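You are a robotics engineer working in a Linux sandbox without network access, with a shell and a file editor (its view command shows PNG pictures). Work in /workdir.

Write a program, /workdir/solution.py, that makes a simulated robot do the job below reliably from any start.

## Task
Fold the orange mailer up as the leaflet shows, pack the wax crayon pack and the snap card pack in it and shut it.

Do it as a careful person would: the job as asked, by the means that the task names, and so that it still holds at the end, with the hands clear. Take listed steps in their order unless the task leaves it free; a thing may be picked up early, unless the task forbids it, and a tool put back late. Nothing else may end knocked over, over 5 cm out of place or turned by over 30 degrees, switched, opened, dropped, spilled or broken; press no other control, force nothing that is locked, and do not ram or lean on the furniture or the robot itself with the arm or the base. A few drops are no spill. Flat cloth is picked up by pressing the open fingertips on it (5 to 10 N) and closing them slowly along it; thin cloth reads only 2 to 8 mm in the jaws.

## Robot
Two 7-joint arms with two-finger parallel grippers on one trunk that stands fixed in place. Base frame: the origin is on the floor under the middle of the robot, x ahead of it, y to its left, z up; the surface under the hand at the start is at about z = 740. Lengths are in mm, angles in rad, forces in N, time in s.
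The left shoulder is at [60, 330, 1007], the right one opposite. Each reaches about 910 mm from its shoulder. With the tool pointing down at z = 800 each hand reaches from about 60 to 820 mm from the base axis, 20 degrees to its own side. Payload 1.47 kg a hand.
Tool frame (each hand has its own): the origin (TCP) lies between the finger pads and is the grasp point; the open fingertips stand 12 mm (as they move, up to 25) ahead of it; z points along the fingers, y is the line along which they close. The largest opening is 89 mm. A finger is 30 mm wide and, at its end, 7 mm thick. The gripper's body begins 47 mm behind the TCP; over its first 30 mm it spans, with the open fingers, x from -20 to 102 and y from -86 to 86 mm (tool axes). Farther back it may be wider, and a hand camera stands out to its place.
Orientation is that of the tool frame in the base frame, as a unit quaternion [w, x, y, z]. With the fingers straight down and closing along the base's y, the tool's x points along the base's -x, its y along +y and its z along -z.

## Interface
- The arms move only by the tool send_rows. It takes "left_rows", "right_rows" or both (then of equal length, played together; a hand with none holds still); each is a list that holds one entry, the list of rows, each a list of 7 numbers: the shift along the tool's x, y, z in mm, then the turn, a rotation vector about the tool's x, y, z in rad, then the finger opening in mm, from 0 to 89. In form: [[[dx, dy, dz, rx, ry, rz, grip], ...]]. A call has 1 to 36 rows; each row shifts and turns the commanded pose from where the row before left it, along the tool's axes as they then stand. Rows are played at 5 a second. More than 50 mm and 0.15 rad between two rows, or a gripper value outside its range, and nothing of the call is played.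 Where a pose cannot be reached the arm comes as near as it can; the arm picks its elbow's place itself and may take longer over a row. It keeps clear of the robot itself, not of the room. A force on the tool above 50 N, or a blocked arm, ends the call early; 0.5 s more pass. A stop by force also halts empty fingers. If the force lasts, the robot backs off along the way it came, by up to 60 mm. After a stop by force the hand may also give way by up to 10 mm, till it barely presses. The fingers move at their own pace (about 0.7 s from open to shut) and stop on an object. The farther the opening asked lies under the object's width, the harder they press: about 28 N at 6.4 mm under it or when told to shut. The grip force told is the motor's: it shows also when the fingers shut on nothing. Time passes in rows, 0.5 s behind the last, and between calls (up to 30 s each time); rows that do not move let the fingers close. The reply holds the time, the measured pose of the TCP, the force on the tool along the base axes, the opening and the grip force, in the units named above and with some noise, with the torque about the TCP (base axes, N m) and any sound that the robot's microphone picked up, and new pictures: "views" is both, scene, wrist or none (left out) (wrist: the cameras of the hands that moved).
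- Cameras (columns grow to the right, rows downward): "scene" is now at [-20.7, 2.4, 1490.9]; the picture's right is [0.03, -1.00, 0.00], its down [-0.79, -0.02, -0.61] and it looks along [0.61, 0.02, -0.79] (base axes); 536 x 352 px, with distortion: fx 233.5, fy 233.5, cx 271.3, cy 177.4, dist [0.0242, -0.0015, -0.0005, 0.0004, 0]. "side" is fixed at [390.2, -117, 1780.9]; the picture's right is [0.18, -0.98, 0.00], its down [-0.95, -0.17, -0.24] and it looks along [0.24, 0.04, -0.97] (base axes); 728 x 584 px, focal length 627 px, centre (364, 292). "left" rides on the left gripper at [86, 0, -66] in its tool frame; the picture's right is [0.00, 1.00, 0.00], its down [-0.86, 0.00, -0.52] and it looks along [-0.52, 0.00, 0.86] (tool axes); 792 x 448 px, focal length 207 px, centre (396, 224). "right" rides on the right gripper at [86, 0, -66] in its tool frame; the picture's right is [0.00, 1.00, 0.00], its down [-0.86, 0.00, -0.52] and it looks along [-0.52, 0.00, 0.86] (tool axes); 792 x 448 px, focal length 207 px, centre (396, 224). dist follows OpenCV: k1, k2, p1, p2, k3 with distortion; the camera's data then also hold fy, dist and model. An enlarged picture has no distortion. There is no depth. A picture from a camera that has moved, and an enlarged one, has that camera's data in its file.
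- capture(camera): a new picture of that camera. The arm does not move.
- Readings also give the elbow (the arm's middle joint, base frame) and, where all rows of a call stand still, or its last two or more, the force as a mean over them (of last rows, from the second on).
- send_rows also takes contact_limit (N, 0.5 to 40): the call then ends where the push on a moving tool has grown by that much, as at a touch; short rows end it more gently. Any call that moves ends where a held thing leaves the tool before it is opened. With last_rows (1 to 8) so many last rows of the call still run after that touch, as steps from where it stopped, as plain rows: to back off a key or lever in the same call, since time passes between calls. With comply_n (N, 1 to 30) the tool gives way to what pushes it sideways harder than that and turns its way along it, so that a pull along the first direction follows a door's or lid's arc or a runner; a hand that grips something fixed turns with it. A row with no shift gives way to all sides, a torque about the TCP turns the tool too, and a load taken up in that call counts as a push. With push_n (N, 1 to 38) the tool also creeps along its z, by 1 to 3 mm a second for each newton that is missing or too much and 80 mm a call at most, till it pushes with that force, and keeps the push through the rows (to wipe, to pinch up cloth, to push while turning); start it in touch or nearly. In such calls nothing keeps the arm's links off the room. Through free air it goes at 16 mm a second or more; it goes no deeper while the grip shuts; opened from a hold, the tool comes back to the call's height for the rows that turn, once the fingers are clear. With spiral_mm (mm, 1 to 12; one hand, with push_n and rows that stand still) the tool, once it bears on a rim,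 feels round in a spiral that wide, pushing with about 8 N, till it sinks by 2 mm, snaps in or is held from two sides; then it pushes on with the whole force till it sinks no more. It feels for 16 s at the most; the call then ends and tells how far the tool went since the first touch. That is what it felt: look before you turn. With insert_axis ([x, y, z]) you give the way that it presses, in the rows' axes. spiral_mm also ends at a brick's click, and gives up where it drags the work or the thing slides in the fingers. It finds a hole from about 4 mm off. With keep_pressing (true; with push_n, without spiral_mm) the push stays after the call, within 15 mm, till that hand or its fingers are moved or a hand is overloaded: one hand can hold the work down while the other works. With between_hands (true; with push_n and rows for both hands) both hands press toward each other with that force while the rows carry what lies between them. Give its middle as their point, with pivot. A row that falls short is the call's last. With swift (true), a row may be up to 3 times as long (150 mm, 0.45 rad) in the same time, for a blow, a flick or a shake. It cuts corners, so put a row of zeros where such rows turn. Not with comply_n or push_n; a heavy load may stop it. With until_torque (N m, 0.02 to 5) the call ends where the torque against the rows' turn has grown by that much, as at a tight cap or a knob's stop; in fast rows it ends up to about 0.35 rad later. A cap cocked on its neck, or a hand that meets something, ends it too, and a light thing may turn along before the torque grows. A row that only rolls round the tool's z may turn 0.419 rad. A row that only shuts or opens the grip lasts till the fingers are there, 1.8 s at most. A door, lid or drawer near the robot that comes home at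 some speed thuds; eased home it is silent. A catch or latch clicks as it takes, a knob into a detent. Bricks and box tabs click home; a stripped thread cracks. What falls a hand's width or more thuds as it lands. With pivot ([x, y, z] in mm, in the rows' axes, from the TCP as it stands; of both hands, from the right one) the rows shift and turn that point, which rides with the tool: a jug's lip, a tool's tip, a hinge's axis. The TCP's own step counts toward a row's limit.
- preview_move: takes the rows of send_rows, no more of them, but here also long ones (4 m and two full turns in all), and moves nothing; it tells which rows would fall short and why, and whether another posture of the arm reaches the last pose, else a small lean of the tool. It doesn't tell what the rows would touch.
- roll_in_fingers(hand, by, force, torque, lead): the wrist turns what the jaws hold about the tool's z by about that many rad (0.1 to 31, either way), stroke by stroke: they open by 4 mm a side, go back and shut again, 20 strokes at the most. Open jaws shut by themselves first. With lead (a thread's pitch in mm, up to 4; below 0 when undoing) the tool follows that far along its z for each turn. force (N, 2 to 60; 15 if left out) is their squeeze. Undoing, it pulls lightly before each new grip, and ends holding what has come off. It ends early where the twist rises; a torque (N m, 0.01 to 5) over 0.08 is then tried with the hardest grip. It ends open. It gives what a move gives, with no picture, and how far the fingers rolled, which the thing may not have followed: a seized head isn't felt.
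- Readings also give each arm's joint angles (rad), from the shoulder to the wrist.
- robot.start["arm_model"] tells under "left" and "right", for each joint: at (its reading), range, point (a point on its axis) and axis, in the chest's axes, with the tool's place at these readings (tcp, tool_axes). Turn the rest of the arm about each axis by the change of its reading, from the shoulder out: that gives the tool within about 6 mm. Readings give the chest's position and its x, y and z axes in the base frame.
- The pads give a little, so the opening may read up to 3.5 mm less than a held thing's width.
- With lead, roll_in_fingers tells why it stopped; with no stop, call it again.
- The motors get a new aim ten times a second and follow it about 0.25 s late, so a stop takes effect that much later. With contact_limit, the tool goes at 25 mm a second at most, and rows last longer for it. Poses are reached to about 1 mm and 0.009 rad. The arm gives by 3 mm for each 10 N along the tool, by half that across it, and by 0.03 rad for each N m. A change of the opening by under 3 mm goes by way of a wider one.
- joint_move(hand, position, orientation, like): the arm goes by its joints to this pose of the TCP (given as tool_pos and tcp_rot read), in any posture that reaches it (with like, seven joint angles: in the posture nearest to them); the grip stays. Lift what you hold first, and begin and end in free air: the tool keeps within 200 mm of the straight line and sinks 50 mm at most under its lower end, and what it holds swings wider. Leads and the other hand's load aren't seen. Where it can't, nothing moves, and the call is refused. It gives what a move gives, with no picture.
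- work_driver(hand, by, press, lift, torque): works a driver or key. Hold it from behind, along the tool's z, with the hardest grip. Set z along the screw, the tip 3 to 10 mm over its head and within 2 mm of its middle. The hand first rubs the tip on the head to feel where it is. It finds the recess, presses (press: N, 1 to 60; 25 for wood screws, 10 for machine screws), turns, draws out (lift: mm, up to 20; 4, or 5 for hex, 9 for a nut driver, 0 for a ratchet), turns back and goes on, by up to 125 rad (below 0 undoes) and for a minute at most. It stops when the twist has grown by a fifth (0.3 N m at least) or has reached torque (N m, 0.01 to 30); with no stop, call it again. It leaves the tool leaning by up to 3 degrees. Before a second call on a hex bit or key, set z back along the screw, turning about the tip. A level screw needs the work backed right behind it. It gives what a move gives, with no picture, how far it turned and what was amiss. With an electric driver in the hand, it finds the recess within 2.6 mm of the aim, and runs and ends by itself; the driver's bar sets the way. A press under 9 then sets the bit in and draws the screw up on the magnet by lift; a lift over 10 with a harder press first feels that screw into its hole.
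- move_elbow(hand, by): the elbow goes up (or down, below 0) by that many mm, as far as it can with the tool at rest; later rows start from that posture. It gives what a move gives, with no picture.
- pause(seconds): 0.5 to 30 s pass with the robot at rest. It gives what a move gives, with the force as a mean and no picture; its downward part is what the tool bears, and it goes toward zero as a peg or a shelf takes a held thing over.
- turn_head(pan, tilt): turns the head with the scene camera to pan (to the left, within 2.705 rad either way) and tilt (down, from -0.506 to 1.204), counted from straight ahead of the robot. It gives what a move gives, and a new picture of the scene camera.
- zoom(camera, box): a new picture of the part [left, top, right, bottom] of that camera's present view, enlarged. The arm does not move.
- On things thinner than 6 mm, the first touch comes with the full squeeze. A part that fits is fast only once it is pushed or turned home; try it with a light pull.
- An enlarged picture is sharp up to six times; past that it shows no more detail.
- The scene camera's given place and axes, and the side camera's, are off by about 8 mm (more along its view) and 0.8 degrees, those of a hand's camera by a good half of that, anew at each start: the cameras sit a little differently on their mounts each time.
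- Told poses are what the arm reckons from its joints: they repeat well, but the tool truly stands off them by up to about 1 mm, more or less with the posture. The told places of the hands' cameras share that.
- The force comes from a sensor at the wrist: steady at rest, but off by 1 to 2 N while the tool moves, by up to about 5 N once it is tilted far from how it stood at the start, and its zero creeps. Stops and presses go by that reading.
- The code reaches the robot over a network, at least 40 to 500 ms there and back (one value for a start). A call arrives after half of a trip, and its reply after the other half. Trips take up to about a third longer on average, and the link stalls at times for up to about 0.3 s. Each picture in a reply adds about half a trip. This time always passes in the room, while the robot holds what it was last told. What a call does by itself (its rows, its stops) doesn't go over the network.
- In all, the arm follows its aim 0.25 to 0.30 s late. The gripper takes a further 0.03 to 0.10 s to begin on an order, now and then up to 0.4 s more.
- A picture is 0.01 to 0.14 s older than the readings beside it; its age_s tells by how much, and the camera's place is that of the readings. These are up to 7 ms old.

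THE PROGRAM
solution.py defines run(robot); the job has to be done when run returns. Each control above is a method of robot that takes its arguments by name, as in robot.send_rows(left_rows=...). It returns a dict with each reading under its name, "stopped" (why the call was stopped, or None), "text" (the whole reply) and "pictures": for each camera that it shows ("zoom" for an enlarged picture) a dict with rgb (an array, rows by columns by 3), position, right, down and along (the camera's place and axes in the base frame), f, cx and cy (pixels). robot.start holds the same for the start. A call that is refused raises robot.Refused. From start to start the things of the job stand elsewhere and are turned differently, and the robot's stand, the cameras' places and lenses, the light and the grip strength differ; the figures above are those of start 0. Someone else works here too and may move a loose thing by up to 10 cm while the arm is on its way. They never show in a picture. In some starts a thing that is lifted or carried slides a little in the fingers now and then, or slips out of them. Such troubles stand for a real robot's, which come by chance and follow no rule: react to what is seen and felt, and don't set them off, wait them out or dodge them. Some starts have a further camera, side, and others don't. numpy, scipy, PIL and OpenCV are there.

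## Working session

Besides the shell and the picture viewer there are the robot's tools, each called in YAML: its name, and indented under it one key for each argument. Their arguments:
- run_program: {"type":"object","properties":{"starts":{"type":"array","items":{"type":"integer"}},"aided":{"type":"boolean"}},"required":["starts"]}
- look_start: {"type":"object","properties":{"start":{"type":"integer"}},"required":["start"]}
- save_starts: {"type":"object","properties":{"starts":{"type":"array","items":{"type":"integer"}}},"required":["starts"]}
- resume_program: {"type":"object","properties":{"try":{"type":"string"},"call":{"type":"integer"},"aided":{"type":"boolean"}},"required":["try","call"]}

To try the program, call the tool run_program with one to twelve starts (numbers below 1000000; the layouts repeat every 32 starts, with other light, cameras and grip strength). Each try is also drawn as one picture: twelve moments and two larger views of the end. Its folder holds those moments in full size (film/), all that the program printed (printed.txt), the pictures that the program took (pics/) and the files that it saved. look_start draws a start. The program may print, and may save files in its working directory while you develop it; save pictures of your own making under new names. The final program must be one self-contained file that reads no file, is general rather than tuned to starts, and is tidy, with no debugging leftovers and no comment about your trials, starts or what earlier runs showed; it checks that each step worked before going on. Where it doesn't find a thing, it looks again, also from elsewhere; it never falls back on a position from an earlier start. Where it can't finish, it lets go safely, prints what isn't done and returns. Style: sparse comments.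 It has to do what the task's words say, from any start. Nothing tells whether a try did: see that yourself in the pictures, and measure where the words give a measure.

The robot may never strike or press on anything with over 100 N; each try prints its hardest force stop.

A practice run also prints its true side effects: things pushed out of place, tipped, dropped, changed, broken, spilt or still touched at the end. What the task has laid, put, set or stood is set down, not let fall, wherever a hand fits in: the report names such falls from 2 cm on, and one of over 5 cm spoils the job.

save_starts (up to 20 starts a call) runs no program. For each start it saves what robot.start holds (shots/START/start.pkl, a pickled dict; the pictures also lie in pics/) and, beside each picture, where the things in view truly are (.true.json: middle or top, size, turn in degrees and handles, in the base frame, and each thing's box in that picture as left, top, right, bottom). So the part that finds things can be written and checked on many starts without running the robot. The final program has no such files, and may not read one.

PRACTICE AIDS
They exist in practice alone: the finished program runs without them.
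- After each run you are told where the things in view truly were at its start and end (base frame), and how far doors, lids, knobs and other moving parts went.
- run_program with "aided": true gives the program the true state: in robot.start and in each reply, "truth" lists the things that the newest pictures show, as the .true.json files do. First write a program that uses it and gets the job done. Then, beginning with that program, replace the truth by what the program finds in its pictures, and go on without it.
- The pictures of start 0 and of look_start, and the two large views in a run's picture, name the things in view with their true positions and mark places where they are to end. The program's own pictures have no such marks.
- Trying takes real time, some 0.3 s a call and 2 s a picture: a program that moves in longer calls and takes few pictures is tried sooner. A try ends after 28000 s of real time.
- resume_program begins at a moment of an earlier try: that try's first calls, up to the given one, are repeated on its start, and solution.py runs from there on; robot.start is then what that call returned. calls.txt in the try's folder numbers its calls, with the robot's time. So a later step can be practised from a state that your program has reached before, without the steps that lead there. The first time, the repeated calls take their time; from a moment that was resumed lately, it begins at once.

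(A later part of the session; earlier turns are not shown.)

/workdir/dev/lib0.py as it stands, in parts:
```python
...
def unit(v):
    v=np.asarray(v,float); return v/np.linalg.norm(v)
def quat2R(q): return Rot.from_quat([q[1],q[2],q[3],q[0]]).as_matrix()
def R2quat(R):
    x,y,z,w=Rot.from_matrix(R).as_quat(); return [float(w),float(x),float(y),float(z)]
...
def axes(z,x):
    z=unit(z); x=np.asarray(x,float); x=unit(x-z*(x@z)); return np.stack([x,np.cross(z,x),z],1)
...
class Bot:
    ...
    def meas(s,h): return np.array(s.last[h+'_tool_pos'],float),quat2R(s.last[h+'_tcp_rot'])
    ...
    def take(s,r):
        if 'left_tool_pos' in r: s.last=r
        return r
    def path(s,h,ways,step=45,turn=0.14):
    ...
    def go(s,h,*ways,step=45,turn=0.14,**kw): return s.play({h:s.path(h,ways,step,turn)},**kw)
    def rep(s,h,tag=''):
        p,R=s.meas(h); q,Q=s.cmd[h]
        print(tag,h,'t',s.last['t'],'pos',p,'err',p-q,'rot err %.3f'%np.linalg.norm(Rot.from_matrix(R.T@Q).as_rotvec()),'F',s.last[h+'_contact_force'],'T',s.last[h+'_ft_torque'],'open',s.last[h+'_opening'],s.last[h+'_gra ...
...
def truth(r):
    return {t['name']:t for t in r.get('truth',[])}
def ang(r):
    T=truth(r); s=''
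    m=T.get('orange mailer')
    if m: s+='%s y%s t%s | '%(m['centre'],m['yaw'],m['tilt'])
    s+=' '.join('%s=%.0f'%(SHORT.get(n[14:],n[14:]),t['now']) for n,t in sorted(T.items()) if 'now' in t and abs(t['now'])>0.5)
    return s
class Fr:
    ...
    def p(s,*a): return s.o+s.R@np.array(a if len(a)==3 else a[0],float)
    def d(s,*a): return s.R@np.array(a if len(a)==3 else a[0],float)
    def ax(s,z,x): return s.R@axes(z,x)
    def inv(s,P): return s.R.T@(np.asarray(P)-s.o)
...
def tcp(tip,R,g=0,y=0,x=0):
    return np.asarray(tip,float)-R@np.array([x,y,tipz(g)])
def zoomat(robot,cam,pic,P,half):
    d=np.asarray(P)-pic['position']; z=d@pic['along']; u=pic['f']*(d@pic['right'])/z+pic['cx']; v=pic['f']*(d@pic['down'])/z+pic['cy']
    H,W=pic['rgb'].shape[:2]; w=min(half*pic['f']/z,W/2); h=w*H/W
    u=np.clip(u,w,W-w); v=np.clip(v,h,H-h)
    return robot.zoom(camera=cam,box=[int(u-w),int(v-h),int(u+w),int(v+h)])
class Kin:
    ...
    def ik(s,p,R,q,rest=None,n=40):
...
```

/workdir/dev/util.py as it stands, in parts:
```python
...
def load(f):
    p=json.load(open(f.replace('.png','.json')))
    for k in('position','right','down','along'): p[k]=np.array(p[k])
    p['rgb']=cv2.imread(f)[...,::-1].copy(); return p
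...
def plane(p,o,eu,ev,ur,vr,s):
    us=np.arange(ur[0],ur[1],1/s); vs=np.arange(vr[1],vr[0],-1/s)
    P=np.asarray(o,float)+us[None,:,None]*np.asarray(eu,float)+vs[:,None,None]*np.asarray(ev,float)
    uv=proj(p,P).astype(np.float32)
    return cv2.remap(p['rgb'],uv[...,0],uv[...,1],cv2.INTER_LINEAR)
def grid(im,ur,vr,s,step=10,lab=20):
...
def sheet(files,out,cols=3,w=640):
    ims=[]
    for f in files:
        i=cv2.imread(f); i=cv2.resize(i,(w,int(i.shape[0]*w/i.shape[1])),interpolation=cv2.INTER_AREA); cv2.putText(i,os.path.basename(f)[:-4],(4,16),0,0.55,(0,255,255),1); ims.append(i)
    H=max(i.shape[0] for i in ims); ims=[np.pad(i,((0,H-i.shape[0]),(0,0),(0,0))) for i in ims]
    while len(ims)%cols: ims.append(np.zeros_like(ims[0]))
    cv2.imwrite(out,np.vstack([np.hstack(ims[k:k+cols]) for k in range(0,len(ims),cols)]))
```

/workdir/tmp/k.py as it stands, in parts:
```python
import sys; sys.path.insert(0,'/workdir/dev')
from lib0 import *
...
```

```bash
cd /workdir; cat >> dev/lib0.py <<'E'
def posture(k,h,p,R):
    sh=k.pt[0]; az=np.arctan2(p[1]-sh[1],p[0]-sh[0]); sg=-1 if h=='left' else 1
    best=None
    for q7 in (0,-2,2):
        for q5 in (0,-1.2,1.2):
            seed=np.array([sg*az,0.3,0,1.6,q5,1.2,q7])
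            q,e=k.ik(p,R,seed,rest=np.array([sg*az,0.3,0,1.6,0,1.2,0]))
            c=(e>2e-3)*100+e+abs(q[2])+0.5*abs(q[4])+0.3*abs(q[6])+3*max(0,abs(q[6])-2.6)+2*(q[5]<0)
            if best is None or c<best[0]: best=(c,q)
    return best[1]
def jm(b,h,p,R):
    k=Kin(b.r.start,h) if 'arm_model' in b.r.start else Kin(ST,h); q=posture(k,h,p,R)
    r=b.take(b.r.joint_move(hand=h,position=[float(x) for x in p],orientation=R2quat(R),like=[float(x) for x in q]))
    b.cmd[h]=(np.array(p,float),R)
    print('jm',h,np.round(q,2),r[h+'_joint angles'],r['stopped'])
    return r
E
cat > dev/e2.py <<'E'
def run(robot):
    b=Bot(robot); t0=time.time(); side=robot.start['pictures']['side']
    c=side['position']; P=np.array([450,60,1150.]); dn=unit(P-c)
    zt=unit(np.cross(dn,[1,0,0])); zt*=-np.sign(zt[1])
    for x,gs in ((-dn,(89,0)),(unit(np.cross(zt,dn))*np.sign(np.cross(zt,dn)[0]),(0,))):
        R=axes(zt,x)
        jm(b,'left',P+60*zt,R)
        for g in gs:
            b.go('left',(P+60*zt,R,g)); b.rep('left'); zoomat(robot,'side',side,P,130)
            print('POSE',b.last['left_tool_pos'],b.last['left_tcp_rot'])
    m=truth(robot.start)['orange mailer']; F=Fr(m['centre'],np.radians(m['yaw']))
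    Rl=F.ax([0.35,0,-1],[0,1,0]); 
    jm(b,'left',tcp(F.p(-40,10,150),Rl),Rl)
    b.go('left',(tcp(F.p(-40,10,150),Rl),Rl,0),(tcp(F.p(-40,10,12),Rl),))
    r=b.go('left',(tcp(F.p(-40,10,-5),Rl),),step=3,contact_limit=4); b.rep('left','touch')
    r=b.go('left',(b.cmd['left'][0]-[0,0,5],)); b.rep('left','press')
    Rr=F.ax([0,0,-1],[1,0,0])
    jm(b,'right',tcp(F.p(60,-135,150),Rr),Rr)
    b.go('right',(tcp(F.p(60,-135,150),Rr),Rr,0),(tcp(F.p(60,-130,10),Rr),))
    r=b.go('right',(tcp(F.p(60,-130,-5),Rr),),step=2,contact_limit=2); b.rep('right','touch')
    for i in range(10):
        r=b.go('right',(b.cmd['right'][0]+F.d(0,1,0),)); b.rep('right','in %s'%F.inv(b.meas('right')[0])); print(ang(r))
        if np.array(r['right_contact_force'])@F.d(0,1,0)<-5: break
    zoomat(robot,'side',side,F.p(0,-60,0),150)
    for i in range(6):
        r=b.go('right',(b.cmd['right'][0]+F.d(0,0.15*i,3),)); b.rep('right','up %s'%F.inv(b.meas('right')[0])); print(ang(r))
    r=zoomat(robot,'side',side,F.p(0,-60,0),150); print(ang(r))
    print(time.time()-t0)
E
cat dev/lib0.py dev/e2.py > solution.py
```

```text
(no output)
```

run_program:
  starts: [15]
  aided: true

```text
start 15: the program ran to its end; ended at 40 s after 33 calls; force stops 0; side effects: gift mailer is still touched; picture: runs/006_start15/film.png
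truly, at the start (base frame, mm): orange mailer middle [556.0, 32.0, 741.0], turned -100.0 degrees; wax crayon pack middle [735.0, 240.0, 749.0], turned -114.0 degrees; orange mailer inside top [560.0, 31.0, 743.0], turned -100.0 degrees; snap card pack middle [693.0, -278.0, 749.0], turned -16.0 degrees
truly, at the end (base frame, mm): orange mailer middle [561.0, 31.0, 741.0], turned -99.0 degrees; wax crayon pack middle [735.0, 240.0, 749.0], turned -114.0 degrees; orange mailer inside top [565.0, 30.0, 743.0], turned -99.0 degrees; snap card pack middle [693.0, -278.0, 749.0], turned -16.0 degrees; orange mailer front wall middle [474.0, 44.0, 742.0], turned to 0.1 degrees (shut 90.0, open 0.0); orange mailer right front ear middle [458.0, -70.0, 742.0], turned to 0.0 degrees (shut 90.0, open 0.0); orange mailer left outer wall middle [580.0, 154.0, 742.0], turned to 0.0 degrees (shut 90.0, open 0.0); orange mailer back wall middle [648.0, 17.0, 741.0], turned to 0.0 degrees (shut 90.0, open 0.0); orange mailer left back ear middle [664.0, 131.0, 742.0], turned to 0.0 degrees (shut 90.0, open 0.0); orange mailer left wall top middle [585.0, 189.0, 742.0], turned to -0.0 degrees (shut 90.0, open 0.0); orange mailer left front ear middle [492.0, 157.0, 742.0], turned to 0.0 degrees (shut 90.0, open 0.0); orange mailer right outer wall middle [542.0, -93.0, 742.0], turned to 0.0 degrees (shut 90.0, open 0.0); orange mailer left inner wall middle [590.0, 223.0, 742.0], turned to -0.0 degrees (shut 90.0, open 0.0); orange mailer right wall top middle [537.0, -127.0, 742.0], turned to -0.0 degrees (shut 90.0, open 0.0); orange mailer lid middle [733.0, 4.0, 741.0], turned to 0.0 degrees (shut 90.0, open 0.0); orange mailer left lid wing middle [749.0, 108.0, 742.0],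 turned to 0.0 degrees (shut 90.0, open 0.0)
truly, parts that move: orange mailer front wall turns from 90 (shut) to 0 (open) degrees: 0 at the start, 0 to 0.1 on the way, 0.1 at the end; orange mailer right front ear turns from 90 (shut) to 0 (open) degrees: -0 at the start, -0 to -0 on the way, 0 at the end; orange mailer right outer wall turns from 90 (shut) to 0 (open) degrees: -0 at the start, -0 to -0 on the way, 0 at the end; orange mailer right wall top turns from 90 (shut) to 0 (open) degrees: 0 at the start, 0 to 0 on the way, -0 at the end; orange mailer left front ear turns from 90 (shut) to 0 (open) degrees: -0 at the start, -0 to -0 on the way, 0 at the end; orange mailer right inner wall turns from 90 (shut) to 0 (open) degrees: 0 at the start, 0 to 0 on the way, 0 at the end; orange mailer back wall turns from 90 (shut) to 0 (open) degrees: -0 at the start, -0 to -0 on the way, 0 at the end; orange mailer right back ear turns from 90 (shut) to 0 (open) degrees: 0 at the start, 0 to 0 on the way, 0 at the end
.0, 741.0] y-100.0 t0 | 
in [  59.3 -125.5   24.5] right t 29.4 pos [422.1  -4.6 764.5] err [0.2 0.6 0.4] rot err 0.000 F [0.1, 0.1, -0.1] T [-0.02, 0.02, 0.01] open 0.0 22.9
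[557.0, 31.0, 741.0] y-100.0 t0 | 
in [  59.3 -124.6   24.3] right t 30.2 pos [423.   -4.8 764.3] err [0.1 0.6 0.2] rot err 0.003 F [-0.8, 0.5, 0.1] T [-0.04, -0.04, 0.0] open 0.0 22.8
[557.0, 31.0, 741.0] y-100.0 t0 | 
in [  59.6 -123.8   24.4] right t 31.1 pos [423.7  -5.2 764.4] err [-0.2  0.3  0.3] rot err 0.003 F [-1.0, 0.0, 0.1] T [0.01, -0.05, 0.01] open 0.0 23.2
[558.0, 31.0, 741.0] y-100.0 t0 | 
in [  59.3 -123.    24.3] right t 31.9 pos [424.6  -5.  764.3] err [-0.3  0.7  0.2] rot err 0.003 F [-1.3, 0.1, 0.2] T [-0.03, -0.02, 0.02] open 0.0 22.8
[558.0, 31.0, 741.0] y-100.0 t0 | 
in [  60.  -121.7   24.8] right t 32.7 pos [425.7  -5.9 764.8] err [-0.2 -0.   0.7] rot err 0.000 F [-0.5, 0.1, 0.2] T [-0.03, -0.01, 0.0] open 0.0 22.9
[559.0, 31.0, 741.0] y-99.0 t0 | 
in [  60.  -121.2   23.9] right t 33.5 pos [426.2  -6.  763.9] err [-0.7  0.1 -0.2] rot err 0.003 F [-1.6, 0.2, 2.1] T [-0.01, 0.0, 0.0] open 0.0 23.3
[560.0, 31.0, 741.0] y-99.0 t0 | 
in [  60.4 -120.1   24.1] right t 34.4 pos [427.2  -6.6 764.1] err [-0.6 -0.4  0. ] rot err 0.003 F [-1.5, 0.0, 0.5] T [0.01, -0.02, 0.01] open 0.0 22.3
[560.0, 31.0, 741.0] y-99.0 t0 | 
up [  59.9 -119.3   27.2] right t 35.5 pos [428.1  -6.3 767.2] err [ 0.3 -0.1  0.1] rot err 0.000 F [-0.1, 0.1, 0.3] T [-0.01, -0.01, -0.01] open 0.0 22.2
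[561.0, 31.0, 741.0] y-99.0 t0 | 
up [  60.  -119.7   30. ] right t 36.3 pos [427.7  -6.3 770. ] err [-0.3 -0.  -0.1] rot err 0.000 F [-0.4, 0.0, 0.1] T [0.0, -0.06, 0.0] open 0.0 22.6
[561.0, 31.0, 741.0] y-99.0 t0 | 
up [  60.2 -119.    33. ] right t 37.2 pos [428.4  -6.6 773. ] err [ 0.1 -0.3 -0.1] rot err 0.000 F [-0.3, 0.3, -0.1] T [-0.04, -0.04, 0.0] open 0.0 23.3
[561.0, 31.0, 741.0] y-99.0 t0 | 
up [  60.3 -118.8   36.2] right t 38.0 pos [428.5  -6.7 776.2] err [-0.2 -0.3  0.1] rot err 0.000 F [0.3, 0.0, 0.2] T [0.0, 0.05, 0.0] open 0.0 22.4
[561.0, 31.0, 741.0] y-99.0 t0 | 
up [  60.  -118.    39.4] right t 38.8 pos [429.4  -6.6 779.4] err [ 0.1 -0.1  0.3] rot err 0.000 F [-0.2, 0.3, -0.1] T [-0.05, -0.03, 0.0] open 0.0 22.3
[561.0, 31.0, 741.0] y-99.0 t0 | 
up [  59.7 -117.6   42.2] right t 39.8 pos [429.8  -6.4 782.2] err [-0.3  0.2  0.1] rot err 0.000 F [0.0, -0.3, 0.1] T [0.04, 0.0, 0.0] open 0.0 22.5
[561.0, 31.0, 741.0] y-99.0 t0 | 
[561.0, 31.0, 741.0] y-99.0 t0 | 
55.61114501953125
```

```bash
cd /workdir; head -18 runs/006_start15/printed.txt | cut -c1-200; python3 - <<'E'
import sys,re; sys.path.insert(0,'/workdir/dev')
from util import *
from lib0 import quat2R
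fs=sorted(glob.glob('/workdir/runs/006_start15/pics/*zoom.png'))
ps=[eval(l[5:].replace('] [','],[')) for l in open('/workdir/runs/006_start15/printed.txt') if l.startswith('POSE')]
ims=[]
for f,(p,q),ax in zip(fs,ps,(1,1,0)):
    R=quat2R(q); ur=(-190,50); vr=(-105,115); s=2.8
    ims.append(grid(plane(load(f),p,R[:,2],R[:,ax],ur,vr,s),ur,vr,s))
cv2.imwrite('/workdir/tmp/grip.png',np.hstack(ims)[...,::-1])
sheet(fs[3:],'/workdir/tmp/a.png',2)
E
```

```text
jm left [ 2.  -1.3 -1.2  2.4  0.   0.3 -1.3] [1.826, -0.846, -1.164, 2.314, 0.97, 0.517, -1.984] None
 left t 6.5 pos [ 450.2    0.8 1143.4] err [0.2 0.4 0.1] rot err 0.004 F [-2.2, -0.9, -2.0] T [-0.31, -0.03, 0.32] open 88.8 0.0
POSE [450.2, 0.8, 1143.4] [-0.437, -0.491, 0.561, -0.503]
 left t 8.1 pos [ 450.2    0.8 1143.4] err [0.2 0.4 0.1] rot err 0.004 F [-2.3, -0.9, -1.9] T [-0.3, -0.05, 0.34] open 0.0 23.2
POSE [450.2, 0.8, 1143.4] [-0.437, -0.491, 0.561, -0.503]
jm left [ 0.5 -0.2 -0.2  2.3  1.6  1.2 -0.6] [0.487, -0.188, -0.202, 2.262, 1.585, 1.248, -0.632] None
 left t 11.5 pos [ 450.1    0.8 1143.5] err [0.1 0.4 0.2] rot err 0.003 F [-2.4, -1.3, -1.7] T [-0.27, -0.04, 0.36] open 0.0 22.5
POSE [450.1, 0.8, 1143.5] [0.666, 0.743, -0.05, 0.045]
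jm left [ 0.3  0.3  0.   1.8  0.4  1.  -0.1] [0.344, 0.351, 0.0, 1.782, 0.405, 0.988, -0.054] None
STOP stopped in row 5 (left hand): the force on the tool changed by as much as was asked; the commanded pose now lies on the row's line, as far along as the tool got
touch left t 17.2 pos [574.3  77.3 767.4] err [0. 0. 0.] rot err 0.000 F [-0.6, 0.2, 0.5] T [0.0, -0.09, 0.03] open 0.0 22.6
press left t 18.1 pos [575.   76.9 766.8] err [ 0.7 -0.4  4.4] rot err 0.004 F [-2.9, 1.4, 7.4] T [-0.05, -0.06, 0.04] open 0.0 22.1
jm right [ 0.7  0.1  0.   2.1 -0.   1.   2.5] [0.606, 0.094, 0.141, 2.086, -0.016, 0.963, 2.503] None
STOP stopped in row 8 (right hand): the force on the tool changed by as much as was asked; the commanded pose now lies on the row's line, as far along as the tool got
touch right t 26.1 pos [418.   -4.5 764.1] err [0. 0. 0.] rot err 0.000 F [0.3, 0.0, 0.3] T [0.01, 0.02, 0.01] open 0.0 22.3
in [  59.8 -128.6   24.3] right t 26.9 pos [419.   -4.6 764.3] err [0.  0.1 0.2] rot err 0.000 F [-0.1, 0.0, 0.0] T [0.0, -0.01, 0.0] open 0.0 22.6
[557.0, 31.0, 741.0] y-100.0 t0 | 
in [  59.8 -127.6   24.2] right t 27.7 pos [420.   -4.7 764.2] err [0.  0.1 0.1] rot err 0.000 F [0.1, -0.1, 0.1] T [0.01, 0.01, 0.0] open 0.0 23.1
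```

View /workdir/tmp/grip.png

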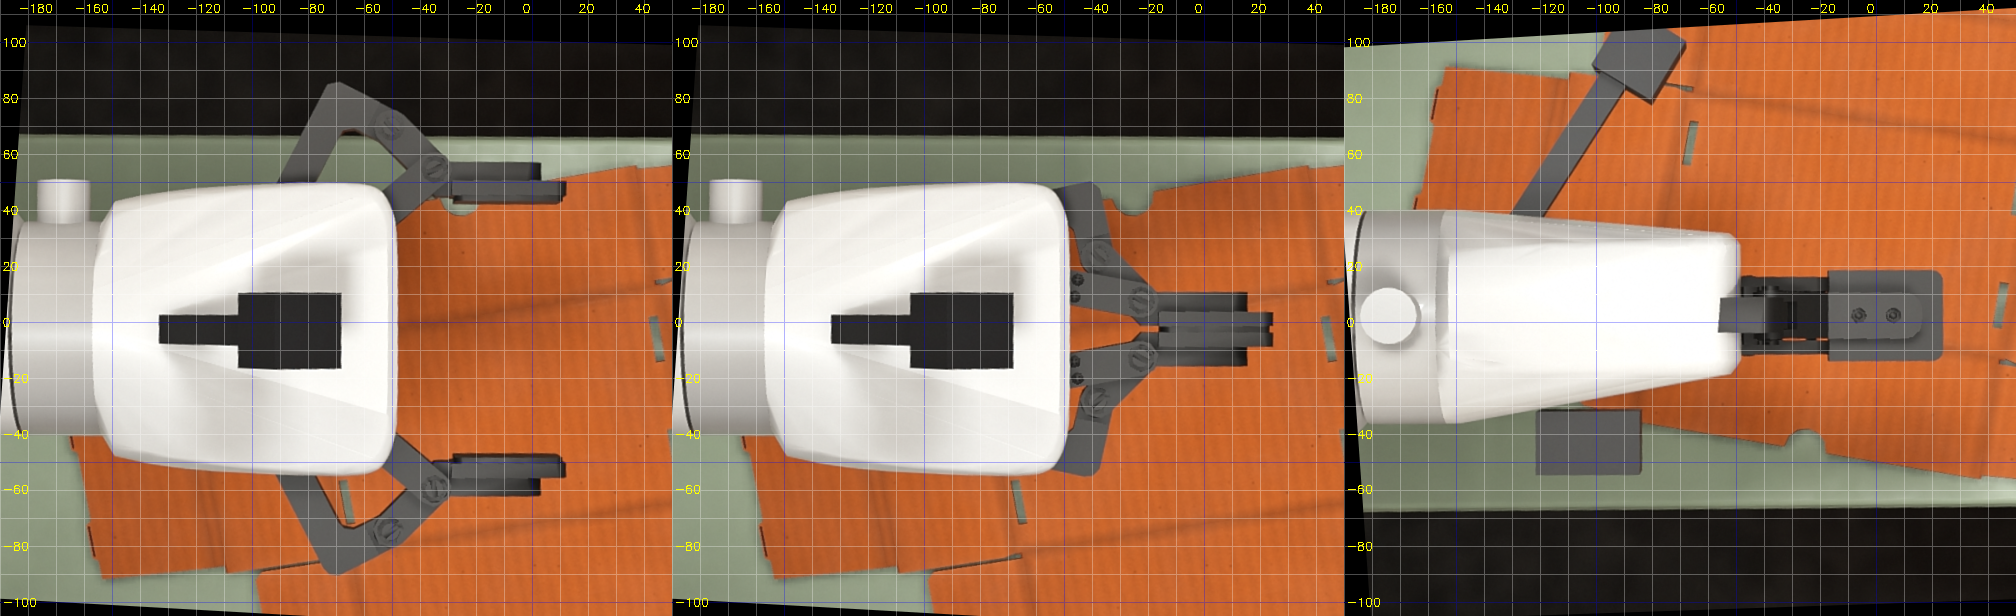

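```bash
cd /workdir; cat >> dev/lib0.py <<'E'
def st(b,h,F,tag=''):
    p,R=b.meas(h); r=b.last
    print('%s %s t=%.0f tcp%s F%s o=%.1f | %s'%(tag,h[0],r['t'],F.inv(p),F.R.T@np.array(r[h+'_contact_force']),r[h+'_opening'],ang(r)))
E
cat > dev/e3.py <<'E'
def run(robot):
    b=Bot(robot); t0=time.time(); side=robot.start['pictures']['side']
    m=truth(robot.start)['orange mailer']; F=Fr(m['centre'],np.radians(m['yaw']))
    Rl=F.ax([0.5,0,-1],[-1,0,0]); 
    jm(b,'left',tcp(F.p(-40,0,150),Rl,89),Rl)
    b.go('left',(tcp(F.p(-40,0,15),Rl,89),))
    r=b.go('left',(tcp(F.p(-40,0,-5),Rl,89),),step=3,contact_limit=4); st(b,'left',F,'touch')
    r=b.go('left',(b.cmd['left'][0]-[0,0,9],)); st(b,'left',F,'press')
    th=np.radians(8)
    Rr=F.ax([-0.0,np.sin(th),-np.cos(th)],[1,0,0]); g=30
    ys=-np.sign(Rr[:,1]@F.d(0,1,0))*g/2
    def at(u,v,z): return tcp(F.p(u,v,z),Rr,g,y=ys)
    jm(b,'right',at(65,-125,150),Rr)
    b.go('right',(at(65,-125,150),Rr,g),(at(65,-125,10),))
    r=b.go('right',(at(65,-125,-5),),step=2,contact_limit=2); st(b,'right',F,'touch')
    for i in range(12):
        r=b.go('right',(b.cmd['right'][0]+F.d(0,1,0),)); st(b,'right',F,'in')
        if np.array(r['right_contact_force'])@F.d(0,1,0)<-4: break
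    for i in range(6):
        r=b.go('right',(b.cmd['right'][0]+F.d(0,0.15*i+0.2,3),)); st(b,'right',F,'up')
    r=robot.capture(camera='right'); print(ang(r))
    r=zoomat(robot,'side',side,F.p(0,-60,0),150); print(ang(r))
    print(time.time()-t0)
E
cat dev/lib0.py dev/e3.py > solution.py
```

```text
(no output)
```

run_program:
  starts: [15]
  aided: true

```text
start 15: the program ran to its end; ended at 27 s after 27 calls; force stops 0; side effects: gift mailer is still touched; picture: runs/007_start15/film.png
truly, at the start (base frame, mm): orange mailer middle [556.0, 32.0, 741.0], turned -100.0 degrees; wax crayon pack middle [735.0, 240.0, 749.0], turned -114.0 degrees; orange mailer inside top [560.0, 31.0, 743.0], turned -100.0 degrees; snap card pack middle [693.0, -278.0, 749.0], turned -16.0 degrees
truly, at the end (base frame, mm): orange mailer middle [560.0, 32.0, 741.0], turned -99.0 degrees; wax crayon pack middle [735.0, 240.0, 749.0], turned -114.0 degrees; orange mailer inside top [564.0, 31.0, 743.0], turned -99.0 degrees; snap card pack middle [693.0, -278.0, 749.0], turned -16.0 degrees; orange mailer right front ear middle [457.0, -68.0, 742.0], turned to 0.0 degrees (shut 90.0, open 0.0); orange mailer front wall middle [474.0, 45.0, 742.0], turned to 0.0 degrees (shut 90.0, open 0.0); orange mailer left outer wall middle [580.0, 155.0, 742.0], turned to 0.0 degrees (shut 90.0, open 0.0); orange mailer back wall middle [647.0, 18.0, 741.0], turned to 0.0 degrees (shut 90.0, open 0.0); orange mailer left front ear middle [493.0, 159.0, 742.0], turned to 0.0 degrees (shut 90.0, open 0.0); orange mailer left back ear middle [664.0, 132.0, 742.0], turned to 0.0 degrees (shut 90.0, open 0.0); orange mailer left wall top middle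 [585.0, 190.0, 742.0], turned to -0.0 degrees (shut 90.0, open 0.0); orange mailer right outer wall middle [541.0, -92.0, 741.0], turned to 0.0 degrees (shut 90.0, open 0.0); orange mailer right wall top middle [535.0, -126.0, 741.0], turned to -0.0 degrees (shut 90.0, open 0.0); orange mailer left inner wall middle [591.0, 223.0, 742.0], turned to -0.0 degrees (shut 90.0, open 0.0); orange mailer right inner wall middle [530.0, -160.0, 741.0], turned to -0.0 degrees (shut 90.0, open 0.0); orange mailer lid middle [733.0, 5.0, 741.0], turned to 0.0 degrees (shut 90.0, open 0.0)
truly, parts that move: orange mailer left outer wall turns from 90 (shut) to 0 (open) degrees: -0 at the start, -0 to -0 on the way, 0 at the end; orange mailer front wall turns from 90 (shut) to 0 (open) degrees: 0 at the start, 0 to 0 on the way, 0 at the end; orange mailer back wall turns from 90 (shut) to 0 (open) degrees: -0 at the start, -0 to -0 on the way, 0 at the end; orange mailer left front ear turns from 90 (shut) to 0 (open) degrees: -0 at the start, -0 to -0 on the way, 0 at the end; orange mailer left back ear turns from 90 (shut) to 0 (open) degrees: 0 at the start, 0 to 0 on the way, 0 at the end; orange mailer left wall top turns from 90 (shut) to 0 (open) degrees: 0 at the start, 0 to 0 on the way, -0 at the end; orange mailer left inner wall turns from 90 (shut) to 0 (open) degrees: 0 at the start, 0 to 0 on the way, -0 at the end; orange mailer right outer wall turns from 90 (shut) to 0 (open) degrees: -0 at the start, -0 to -0 on the way, 0 at the end
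l changed by as much as was asked; the commanded pose now lies on the row's line, as far along as the tool got
touch l t=5 tcp[-44.8   0.1  20.7] F[-0.5 -1.2  0.1] o=88.8 | [556.0, 32.0, 741.0] y-100.0 t0 | 
press l t=6 tcp[-44.8   1.2  20.1] F[ 0.  -5.8 14.5] o=89.1 | [557.0, 31.0, 741.0] y-100.0 t0 | 
jm right [ 0.8  0.1 -0.1  2.1 -0.1  0.9  2.6] [0.623, 0.066, 0.127, 2.14, -0.162, 0.859, 2.595] None
STOP stopped in row 7 (right hand): the force on the tool changed by as much as was asked; the commanded pose now lies on the row's line, as far along as the tool got
touch r t=12 tcp[  65.3 -114.3   27.4] F[-0.2 -0.2  0.5] o=29.7 | [557.0, 31.0, 741.0] y-100.0 t0 | 
in r t=13 tcp[  65.1 -113.1   27.3] F[ 0.1  0.  -0.1] o=29.7 | [557.0, 31.0, 741.0] y-100.0 t0 | 
in r t=14 tcp[  65.2 -112.1   27.4] F[ 0.1 -0.1  0.3] o=29.7 | [557.0, 31.0, 741.0] y-100.0 t0 | 
in r t=14 tcp[  65.  -111.    27.3] F[0.2 0.1 0. ] o=29.7 | [557.0, 31.0, 741.0] y-100.0 t0 | 
in r t=15 tcp[  65.  -110.2   27.2] F[0.2 0.  0.3] o=29.7 | [557.0, 31.0, 741.0] y-100.0 t0 | 
in r t=16 tcp[  64.8 -109.2   27.6] F[-0.1  0.1  0.3] o=29.7 | [557.0, 31.0, 741.0] y-100.0 t0 | 
in r t=17 tcp[  64.8 -108.1   27.3] F[ 0.  -0.1  0.1] o=29.7 | [557.0, 31.0, 741.0] y-100.0 t0 | 
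in r t=18 tcp[  64.8 -107.    27.3] F[ 0.1 -0.3  0.2] o=29.7 | [557.0, 31.0, 741.0] y-100.0 t0 | 
in r t=19 tcp[  65.1 -106.4   27.5] F[ 0.3 -0.9  0.5] o=30.0 | [557.0, 31.0, 741.0] y-100.0 t0 | 
in r t=20 tcp[  65.  -105.4   27.5] F[ 0.2 -1.1 -0.1] o=30.0 | [558.0, 31.0, 741.0] y-100.0 t0 | 
in r t=20 tcp[  65.  -104.3   27.7] F[ 0.2 -1.4  0.3] o=30.0 | [559.0, 32.0, 741.0] y-99.0 t0 | 
in r t=21 tcp[  64.9 -103.3   27.7] F[ 0.7 -1.6  0.1] o=30.0 | [560.0, 32.0, 741.0] y-99.0 t0 | 
in r t=22 tcp[  64.6 -101.8   28.2] F[ 0.3 -0.7  0.8] o=30.0 | [560.0, 32.0, 741.0] y-99.0 t0 | 
up r t=23 tcp[  64.9 -102.1   30.4] F[ 0.  -0.1 -0.1] o=29.7 | [560.0, 32.0, 741.0] y-99.0 t0 | 
up r t=24 tcp[  64.8 -100.9   34.1] F[ 0.   0.  -0.1] o=29.7 | [560.0, 32.0, 741.0] y-99.0 t0 | 
up r t=24 tcp[  64.6 -101.    36.3] F[ 0.  -0.2  0. ] o=29.7 | [560.0, 32.0, 741.0] y-99.0 t0 | 
up r t=25 tcp[ 65.4 -99.8  39.3] F[ 0.  -0.2 -0.2] o=29.7 | [560.0, 32.0, 741.0] y-99.0 t0 | 
up r t=26 tcp[ 65.4 -99.   42.3] F[-0.1 -0.  -0.1] o=29.7 | [560.0, 32.0, 741.0] y-99.0 t0 | 
up r t=27 tcp[ 64.3 -97.9  45.7] F[ 0.1 -0.1  0. ] o=29.7 | [560.0, 32.0, 741.0] y-99.0 t0 | 
[560.0, 32.0, 741.0] y-99.0 t0 | 
[560.0, 32.0, 741.0] y-99.0 t0 | 
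55.46130895614624
```

```bash
cd /workdir; cat > dev/e4.py <<'E'
def run(robot):
    b=Bot(robot); t0=time.time(); side=robot.start['pictures']['side']
    m=truth(robot.start)['orange mailer']; F=Fr(m['centre'],np.radians(m['yaw']))
    Rl=F.ax([0.0,-0.3,-1],[0,1,0]); 
    b.go('right',([420,-250,1030],))
    jm(b,'left',tcp(F.p(-20,35,150),Rl,89),Rl)
    b.go('left',(tcp(F.p(-20,35,15),Rl,89),))
    r=b.go('left',(tcp(F.p(-20,35,-5),Rl,89),),step=3,contact_limit=4); st(b,'left',F,'touch')
    r=b.go('left',(b.cmd['left'][0]-[0,0,6],)); st(b,'left',F,'press')
    Rr=F.ax([0,1,-0.8],[0,1,1])
    def at(u,v,z): return tcp(F.p(u,v,z),Rr,0)
    jm(b,'right',at(50,-150,100),Rr)
    b.go('right',(at(50,-150,100),Rr,0),(at(50,-135,-20),),(at(50,-108,-20),),(at(50,-108,-10),))
    robot.capture(camera='right')
    def arc(a,r=48,off=9):
        a=np.radians(a); return at(50,-57-r*np.cos(a)-off*np.sin(a),1+r*np.sin(a)-off*np.cos(a))
    for a0,a1 in ((0,30),(0,60),(20,90),(40,120)):
        r=b.go('right',*[(arc(a),) for a in np.linspace(a0,a1,7)]); st(b,'right',F,'fold %d'%a1)
        if a1==90: robot.capture(camera='right')
        r=b.take(robot.pause(seconds=1)); st(b,'right',F,'  hold')
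        r=b.go('right',*[(arc(a),) for a in np.linspace(a1,max(0,a1-70),4)]); st(b,'right',F,'  release')
        r=b.take(robot.pause(seconds=2)); st(b,'right',F,'  later')
    r=robot.capture(camera='right'); print(ang(r))
    r=b.take(robot.pause(seconds=10)); st(b,'right',F,'  later')
    print(time.time()-t0)
E
cat dev/lib0.py dev/e4.py > solution.py
```

```text
(no output)
```

run_program:
  starts: [16]
  aided: true

```text
start 16: the program ran to its end; ended at 61 s after 27 calls; force stops 0; side effects: gift mailer is still touched; gift mailer front is still touched; picture: runs/008_start16/film.png
truly, at the start (base frame, mm): orange mailer middle [456.0, 112.0, 741.0], turned -96.0 degrees; wax crayon pack middle [617.0, 381.0, 749.0], turned 65.0 degrees; orange mailer inside top [460.0, 112.0, 743.0], turned -96.0 degrees; snap card pack middle [570.0, -372.0, 749.0], turned 159.0 degrees; orange mailer left wall top middle [473.0, 271.0, 741.0], turned to 0.0 degrees (shut 90.0, open 0.0); orange mailer left inner wall middle [476.0, 305.0, 741.0], turned to 0.0 degrees (shut 90.0, open 0.0); orange mailer left outer wall middle [469.0, 237.0, 741.0], turned to -0.0 degrees (shut 90.0, open 0.0); orange mailer left front ear middle [382.0, 236.0, 741.0], turned to -0.0 degrees (shut 90.0, open 0.0); orange mailer left back ear middle [554.0, 218.0, 741.0], turned to 0.0 degrees (shut 90.0, open 0.0); orange mailer right inner wall middle [436.0, -81.0, 741.0], turned to 0.0 degrees (shut 90.0, open 0.0); orange mailer right wall top middle [440.0, -47.0, 741.0], turned to 0.0 degrees (shut 90.0, open 0.0); orange mailer right outer wall middle [443.0, -12.0, 741.0], turned to -0.0 degrees (shut 90.0, open 0.0); orange mailer right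 back ear middle [530.0, -11.0, 741.0], turned to 0.0 degrees (shut 90.0, open 0.0); orange mailer right front ear middle [358.0, 7.0, 741.0], turned to -0.0 degrees (shut 90.0, open 0.0); orange mailer front wall middle [369.0, 121.0, 741.0], turned to -0.0 degrees (shut 90.0, open 0.0); orange mailer back wall middle [544.0, 103.0, 741.0], turned to -0.0 degrees (shut 90.0, open 0.0)
truly, at the end (base frame, mm): orange mailer middle [460.0, 109.0, 757.0], turned -94.0 degrees; wax crayon pack middle [617.0, 381.0, 749.0], turned 65.0 degrees; orange mailer inside top [465.0, 108.0, 757.0], turned -94.0 degrees; snap card pack middle [570.0, -372.0, 749.0], turned 159.0 degrees; orange mailer back wall middle [546.0, 102.0, 742.0], turned to 15.7 degrees (shut 90.0, open 0.0); orange mailer front wall middle [378.0, 115.0, 786.0], turned to 11.4 degrees (shut 90.0, open 0.0); orange mailer right front ear middle [371.0, 0.0, 786.0], turned to -0.0 degrees (shut 90.0, open 0.0); orange mailer left back ear middle [553.0, 217.0, 742.0], turned to 0.2 degrees (shut 90.0, open 0.0); orange mailer left outer wall middle [470.0, 233.0, 758.0], turned to 2.8 degrees (shut 90.0, open 0.0); orange mailer lid middle [632.0, 96.0, 742.0], turned to 0.0 degrees (shut 90.0, open 0.0); orange mailer left wall top middle [473.0, 268.0, 760.0], turned to -0.0 degrees (shut 90.0, open 0.0); orange mailer right back ear middle [536.0, -12.0, 742.0], turned to 0.0 degrees (shut 90.0, open 0.0); orange mailer right outer wall middle [451.0, -16.0, 758.0], turned to 1.2 degrees (shut 90.0, open 0.0); orange mailer left front ear middle [388.0, 229.0, 786.0], turned to -0.0 degrees (shut 90.0, open 0.0); orange mailer left lid wing middle [640.0, 201.0, 742.0], turned to 0.1 degrees (shut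 90.0, open 0.0); orange mailer right wall top middle [449.0, -51.0, 758.0], turned to -0.0 degrees (shut 90.0, open 0.0)
truly, parts that move: orange mailer left wall top turns from 90 (shut) to 0 (open) degrees: 0 at the start, 0 to 0 on the way, -0 at the end; orange mailer left inner wall turns from 90 (shut) to 0 (open) degrees: 0 at the start, 0 to 0 on the way, -0 at the end; orange mailer left outer wall turns from 90 (shut) to 0 (open) degrees: -0 at the start, -0 to 3.7 on the way, 2.8 at the end; orange mailer left front ear turns from 90 (shut) to 0 (open) degrees: -0 at the start, -0 to -0 on the way, -0 at the end; orange mailer left back ear turns from 90 (shut) to 0 (open) degrees: 0 at the start, 0 to 0.2 on the way, 0.2 at the end; orange mailer right inner wall turns from 90 (shut) to 0 (open) degrees: 0 at the start, 0 to 0 on the way, 0 at the end; orange mailer right wall top turns from 90 (shut) to 0 (open) degrees: 0 at the start, 0 to 0 on the way, -0 at the end; orange mailer right outer wall turns from 90 (shut) to 0 (open) degrees: -0 at the start, -0 to 1.2 on the way, 1.2 at the end
 the row's line, as far along as the tool got
touch l t=9 tcp[-20.3  38.9  19.1] F[ 0.2 -0.5  0.4] o=88.7 | [457.0, 112.0, 741.0] y-96.0 t0 | 
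press l t=10 tcp[-19.8  39.2  18.6] F[-1.5 -3.9 11.4] o=89.3 | [457.0, 112.0, 741.0] y-96.0 t0 | 
jm right [ 1.4  0.2 -0.   2.3 -1.2  1.   2.4] [1.382, 0.213, 0.031, 2.292, -1.162, 1.023, 2.37] None
fold 30 r t=22 tcp[  50.3 -122.2   31.8] F[ 0.4 -1.9 -1.2] o=0.0 | [460.0, 111.0, 753.0] y-96.0 t12 | BW=12 FW=6 LO=1 RO=1
  hold r t=23 tcp[  50.3 -122.2   31.9] F[ 0.5 -2.3 -0.9] o=0.0 | [460.0, 111.0, 753.0] y-96.0 t12 | BW=12 FW=6 LO=1 RO=1
  release r t=25 tcp[  50.3 -124.     7.2] F[ 0.6 -0.9 -0.6] o=0.0 | [459.0, 111.0, 746.0] y-96.0 t5 | BW=5 FW=5 LO=1 RO=1
  later r t=27 tcp[  50.3 -124.     7.3] F[ 0.1 -0.8 -0.5] o=0.0 | [459.0, 111.0, 746.0] y-96.0 t5 | BW=5 FW=5 LO=1 RO=1
fold 60 r t=29 tcp[  49.7 -110.7   52.9] F[ 0.5 -4.4 -1.6] o=0.0 | [462.0, 110.0, 758.0] y-95.0 t17 | BW=16 FW=15 LO=2 RO=1
  hold r t=31 tcp[  49.7 -110.5   53. ] F[ 0.6 -4.4 -1.7] o=0.0 | [462.0, 110.0, 758.0] y-95.0 t17 | BW=16 FW=15 LO=2 RO=1
  release r t=32 tcp[  50.3 -124.     7.7] F[ 0.6 -0.4  0.1] o=0.0 | [459.0, 111.0, 746.0] y-95.0 t5 | BW=5 FW=5 LO=1 RO=1
  later r t=35 tcp[  50.3 -124.1    7.4] F[ 0.4 -0.4  0. ] o=0.0 | [459.0, 111.0, 746.0] y-95.0 t4 | BW=4 FW=5 LO=1 RO=1
fold 90 r t=37 tcp[ 49.9 -91.2  62.3] F[ 0.6 -8.4 -2.9] o=0.0 | [465.0, 109.0, 762.0] y-95.0 t21 | BW=21 FW=20 LO=2 RO=1
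  hold r t=38 tcp[ 49.9 -90.9  62.3] F[ 0.7 -8.2 -2.7] o=0.0 | [465.0, 109.0, 762.0] y-95.0 t21 | BW=21 FW=20 LO=2 RO=1
  release r t=40 tcp[  50.2 -124.    23.8] F[ 0.3 -0.1 -0.2] o=0.0 | [460.0, 110.0, 749.0] y-95.0 t7 | BW=8 FW=10 LO=2 RO=1
  later r t=42 tcp[  50.6 -123.9   23.9] F[ 0.1 -1.  -0.4] o=0.0 | [460.0, 110.0, 749.0] y-95.0 t7 | BW=8 FW=10 LO=2 RO=1
fold 120 r t=44 tcp[ 49.9 -66.   60. ] F[ 0.5 -9.4 -3.7] o=0.0 | [470.0, 108.0, 768.0] y-93.0 t28 | BW=28 FW=11 LO=4 RO=1
  hold r t=46 tcp[ 50.  -65.8  60. ] F[ 0.5 -9.4 -3.5] o=0.0 | [470.0, 108.0, 768.0] y-93.0 t28 | BW=28 FW=11 LO=4 RO=1
  release r t=47 tcp[  50.4 -113.1   46.8] F[ 0.8 -0.4 -0.6] o=0.0 | [460.0, 109.0, 757.0] y-94.0 t16 | BW=16 FW=11 LO=3 RO=1
  later r t=50 tcp[  50.3 -113.2   46.6] F[ 0.2 -0.4 -0.7] o=0.0 | [460.0, 109.0, 757.0] y-94.0 t16 | BW=16 FW=11 LO=3 RO=1
[460.0, 109.0, 757.0] y-94.0 t16 | BW=16 FW=11 LO=3 RO=1
  later r t=61 tcp[  50.4 -113.2   46.6] F[ 0.2 -0.4 -0.7] o=0.0 | [460.0, 109.0, 757.0] y-94.0 t16 | BW=16 FW=11 LO=3 RO=1
99.60644125938416
```

```bash
cd /workdir; python3 - <<'E'
import sys,re; sys.path.insert(0,'/workdir/dev')
from util import *
fs=sorted(glob.glob('/workdir/runs/008_start16/pics/*right.png'))[1:]
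fl=sorted(glob.glob('/workdir/runs/008_start16/film/*.png'))
print(cv2.imread(fl[0]).shape,fl)
sheet(fs+[fl[8]],'/workdir/tmp/a.png',2,700)
E
```

```text
(400, 640, 3) ['/workdir/runs/008_start16/film/00_0s.png', '/workdir/runs/008_start16/film/01_6s.png', '/workdir/runs/008_start16/film/02_17s.png', '/workdir/runs/008_start16/film/03_17s.png', '/workdir/runs/008_start16/film/04_23s.png', '/workdir/runs/008_start16/film/05_29s.png', '/workdir/runs/008_start16/film/06_35s.png', '/workdir/runs/008_start16/film/07_40s.png', '/workdir/runs/008_start16/film/08_46s.png', '/workdir/runs/008_start16/film/09_46s.png', '/workdir/runs/008_start16/film/10_61s.png', '/workdir/runs/008_start16/film/11_61s.png']
```

View /workdir/tmp/a.png

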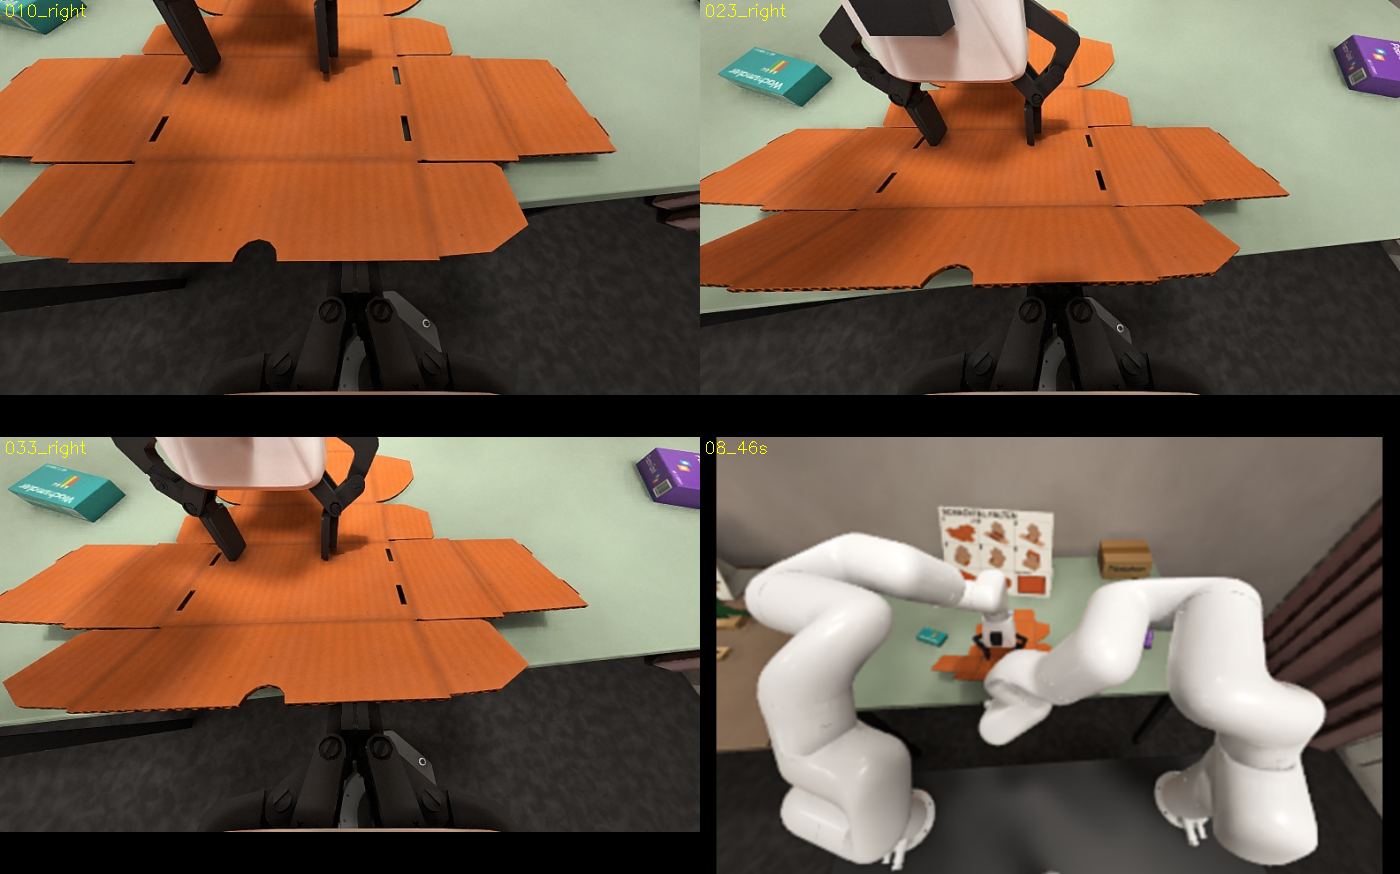

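```bash
cd /workdir; cat > dev/e4.py <<'E'
def run(robot):
    b=Bot(robot); t0=time.time(); side=robot.start['pictures']['side']
    m=truth(robot.start)['orange mailer']; F=Fr(m['centre'],np.radians(m['yaw']))
    Rl=F.ax([0.8,-0.5,-1],[0,1,0]); 
    b.go('right',([420,-250,1030],))
    jm(b,'left',tcp(F.p(-60,-25,150),Rl,0),Rl)
    b.go('left',(tcp(F.p(-60,-25,25),Rl,0),None,0))
    r=b.go('left',(tcp(F.p(-60,-25,-5),Rl,0),),step=3,contact_limit=4); st(b,'left',F,'touch')
    r=b.go('left',(b.cmd['left'][0]-[0,0,6],)); st(b,'left',F,'press')
    g=12
    def arc(a,r=44,g=g):
        a=np.radians(a); w=np.array([0,-np.cos(a),np.sin(a)]); R=F.ax(-w,[1,0,0])
        return tcp(F.p(np.array([55,-57,1.3])+r*w),R,g),R,g
    jm(b,'right',*arc(5,100)[:2])
    b.go('right',arc(0,80),arc(0,44))
    r=b.take(robot.pause(seconds=1)); st(b,'right',F,'  zero'); T0=np.array(r['right_ft_torque']); F0=np.array(r['right_contact_force'])
    def tq():
        r=b.last; p=b.meas('right')[0]; T=np.array(r['right_ft_torque'])-T0+np.cross((p-F.p(0,-57,1))/1000,np.array(r['right_contact_force'])-F0)
        print('     T %.3f'%(T@F.d(1,0,0)))
    a0=0
    for a1 in (20,40,60,40,60,95,80,65,50,90,125,100,80):
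        r=b.go('right',*[arc(a) for a in np.linspace(a0,a1,int(abs(a1-a0)/7)+2)[1:]]); st(b,'right',F,'fold %d'%a1); a0=a1;tq()
    r=robot.capture(camera='right')
    r=b.go('right',arc(80,60,40),arc(80,100,40)); st(b,'right',F,'out')
    r=b.take(robot.pause(seconds=5)); st(b,'right',F,'  later')
    print(time.time()-t0)
E
cat dev/lib0.py dev/e4.py > solution.py
```

```text
(no output)
```

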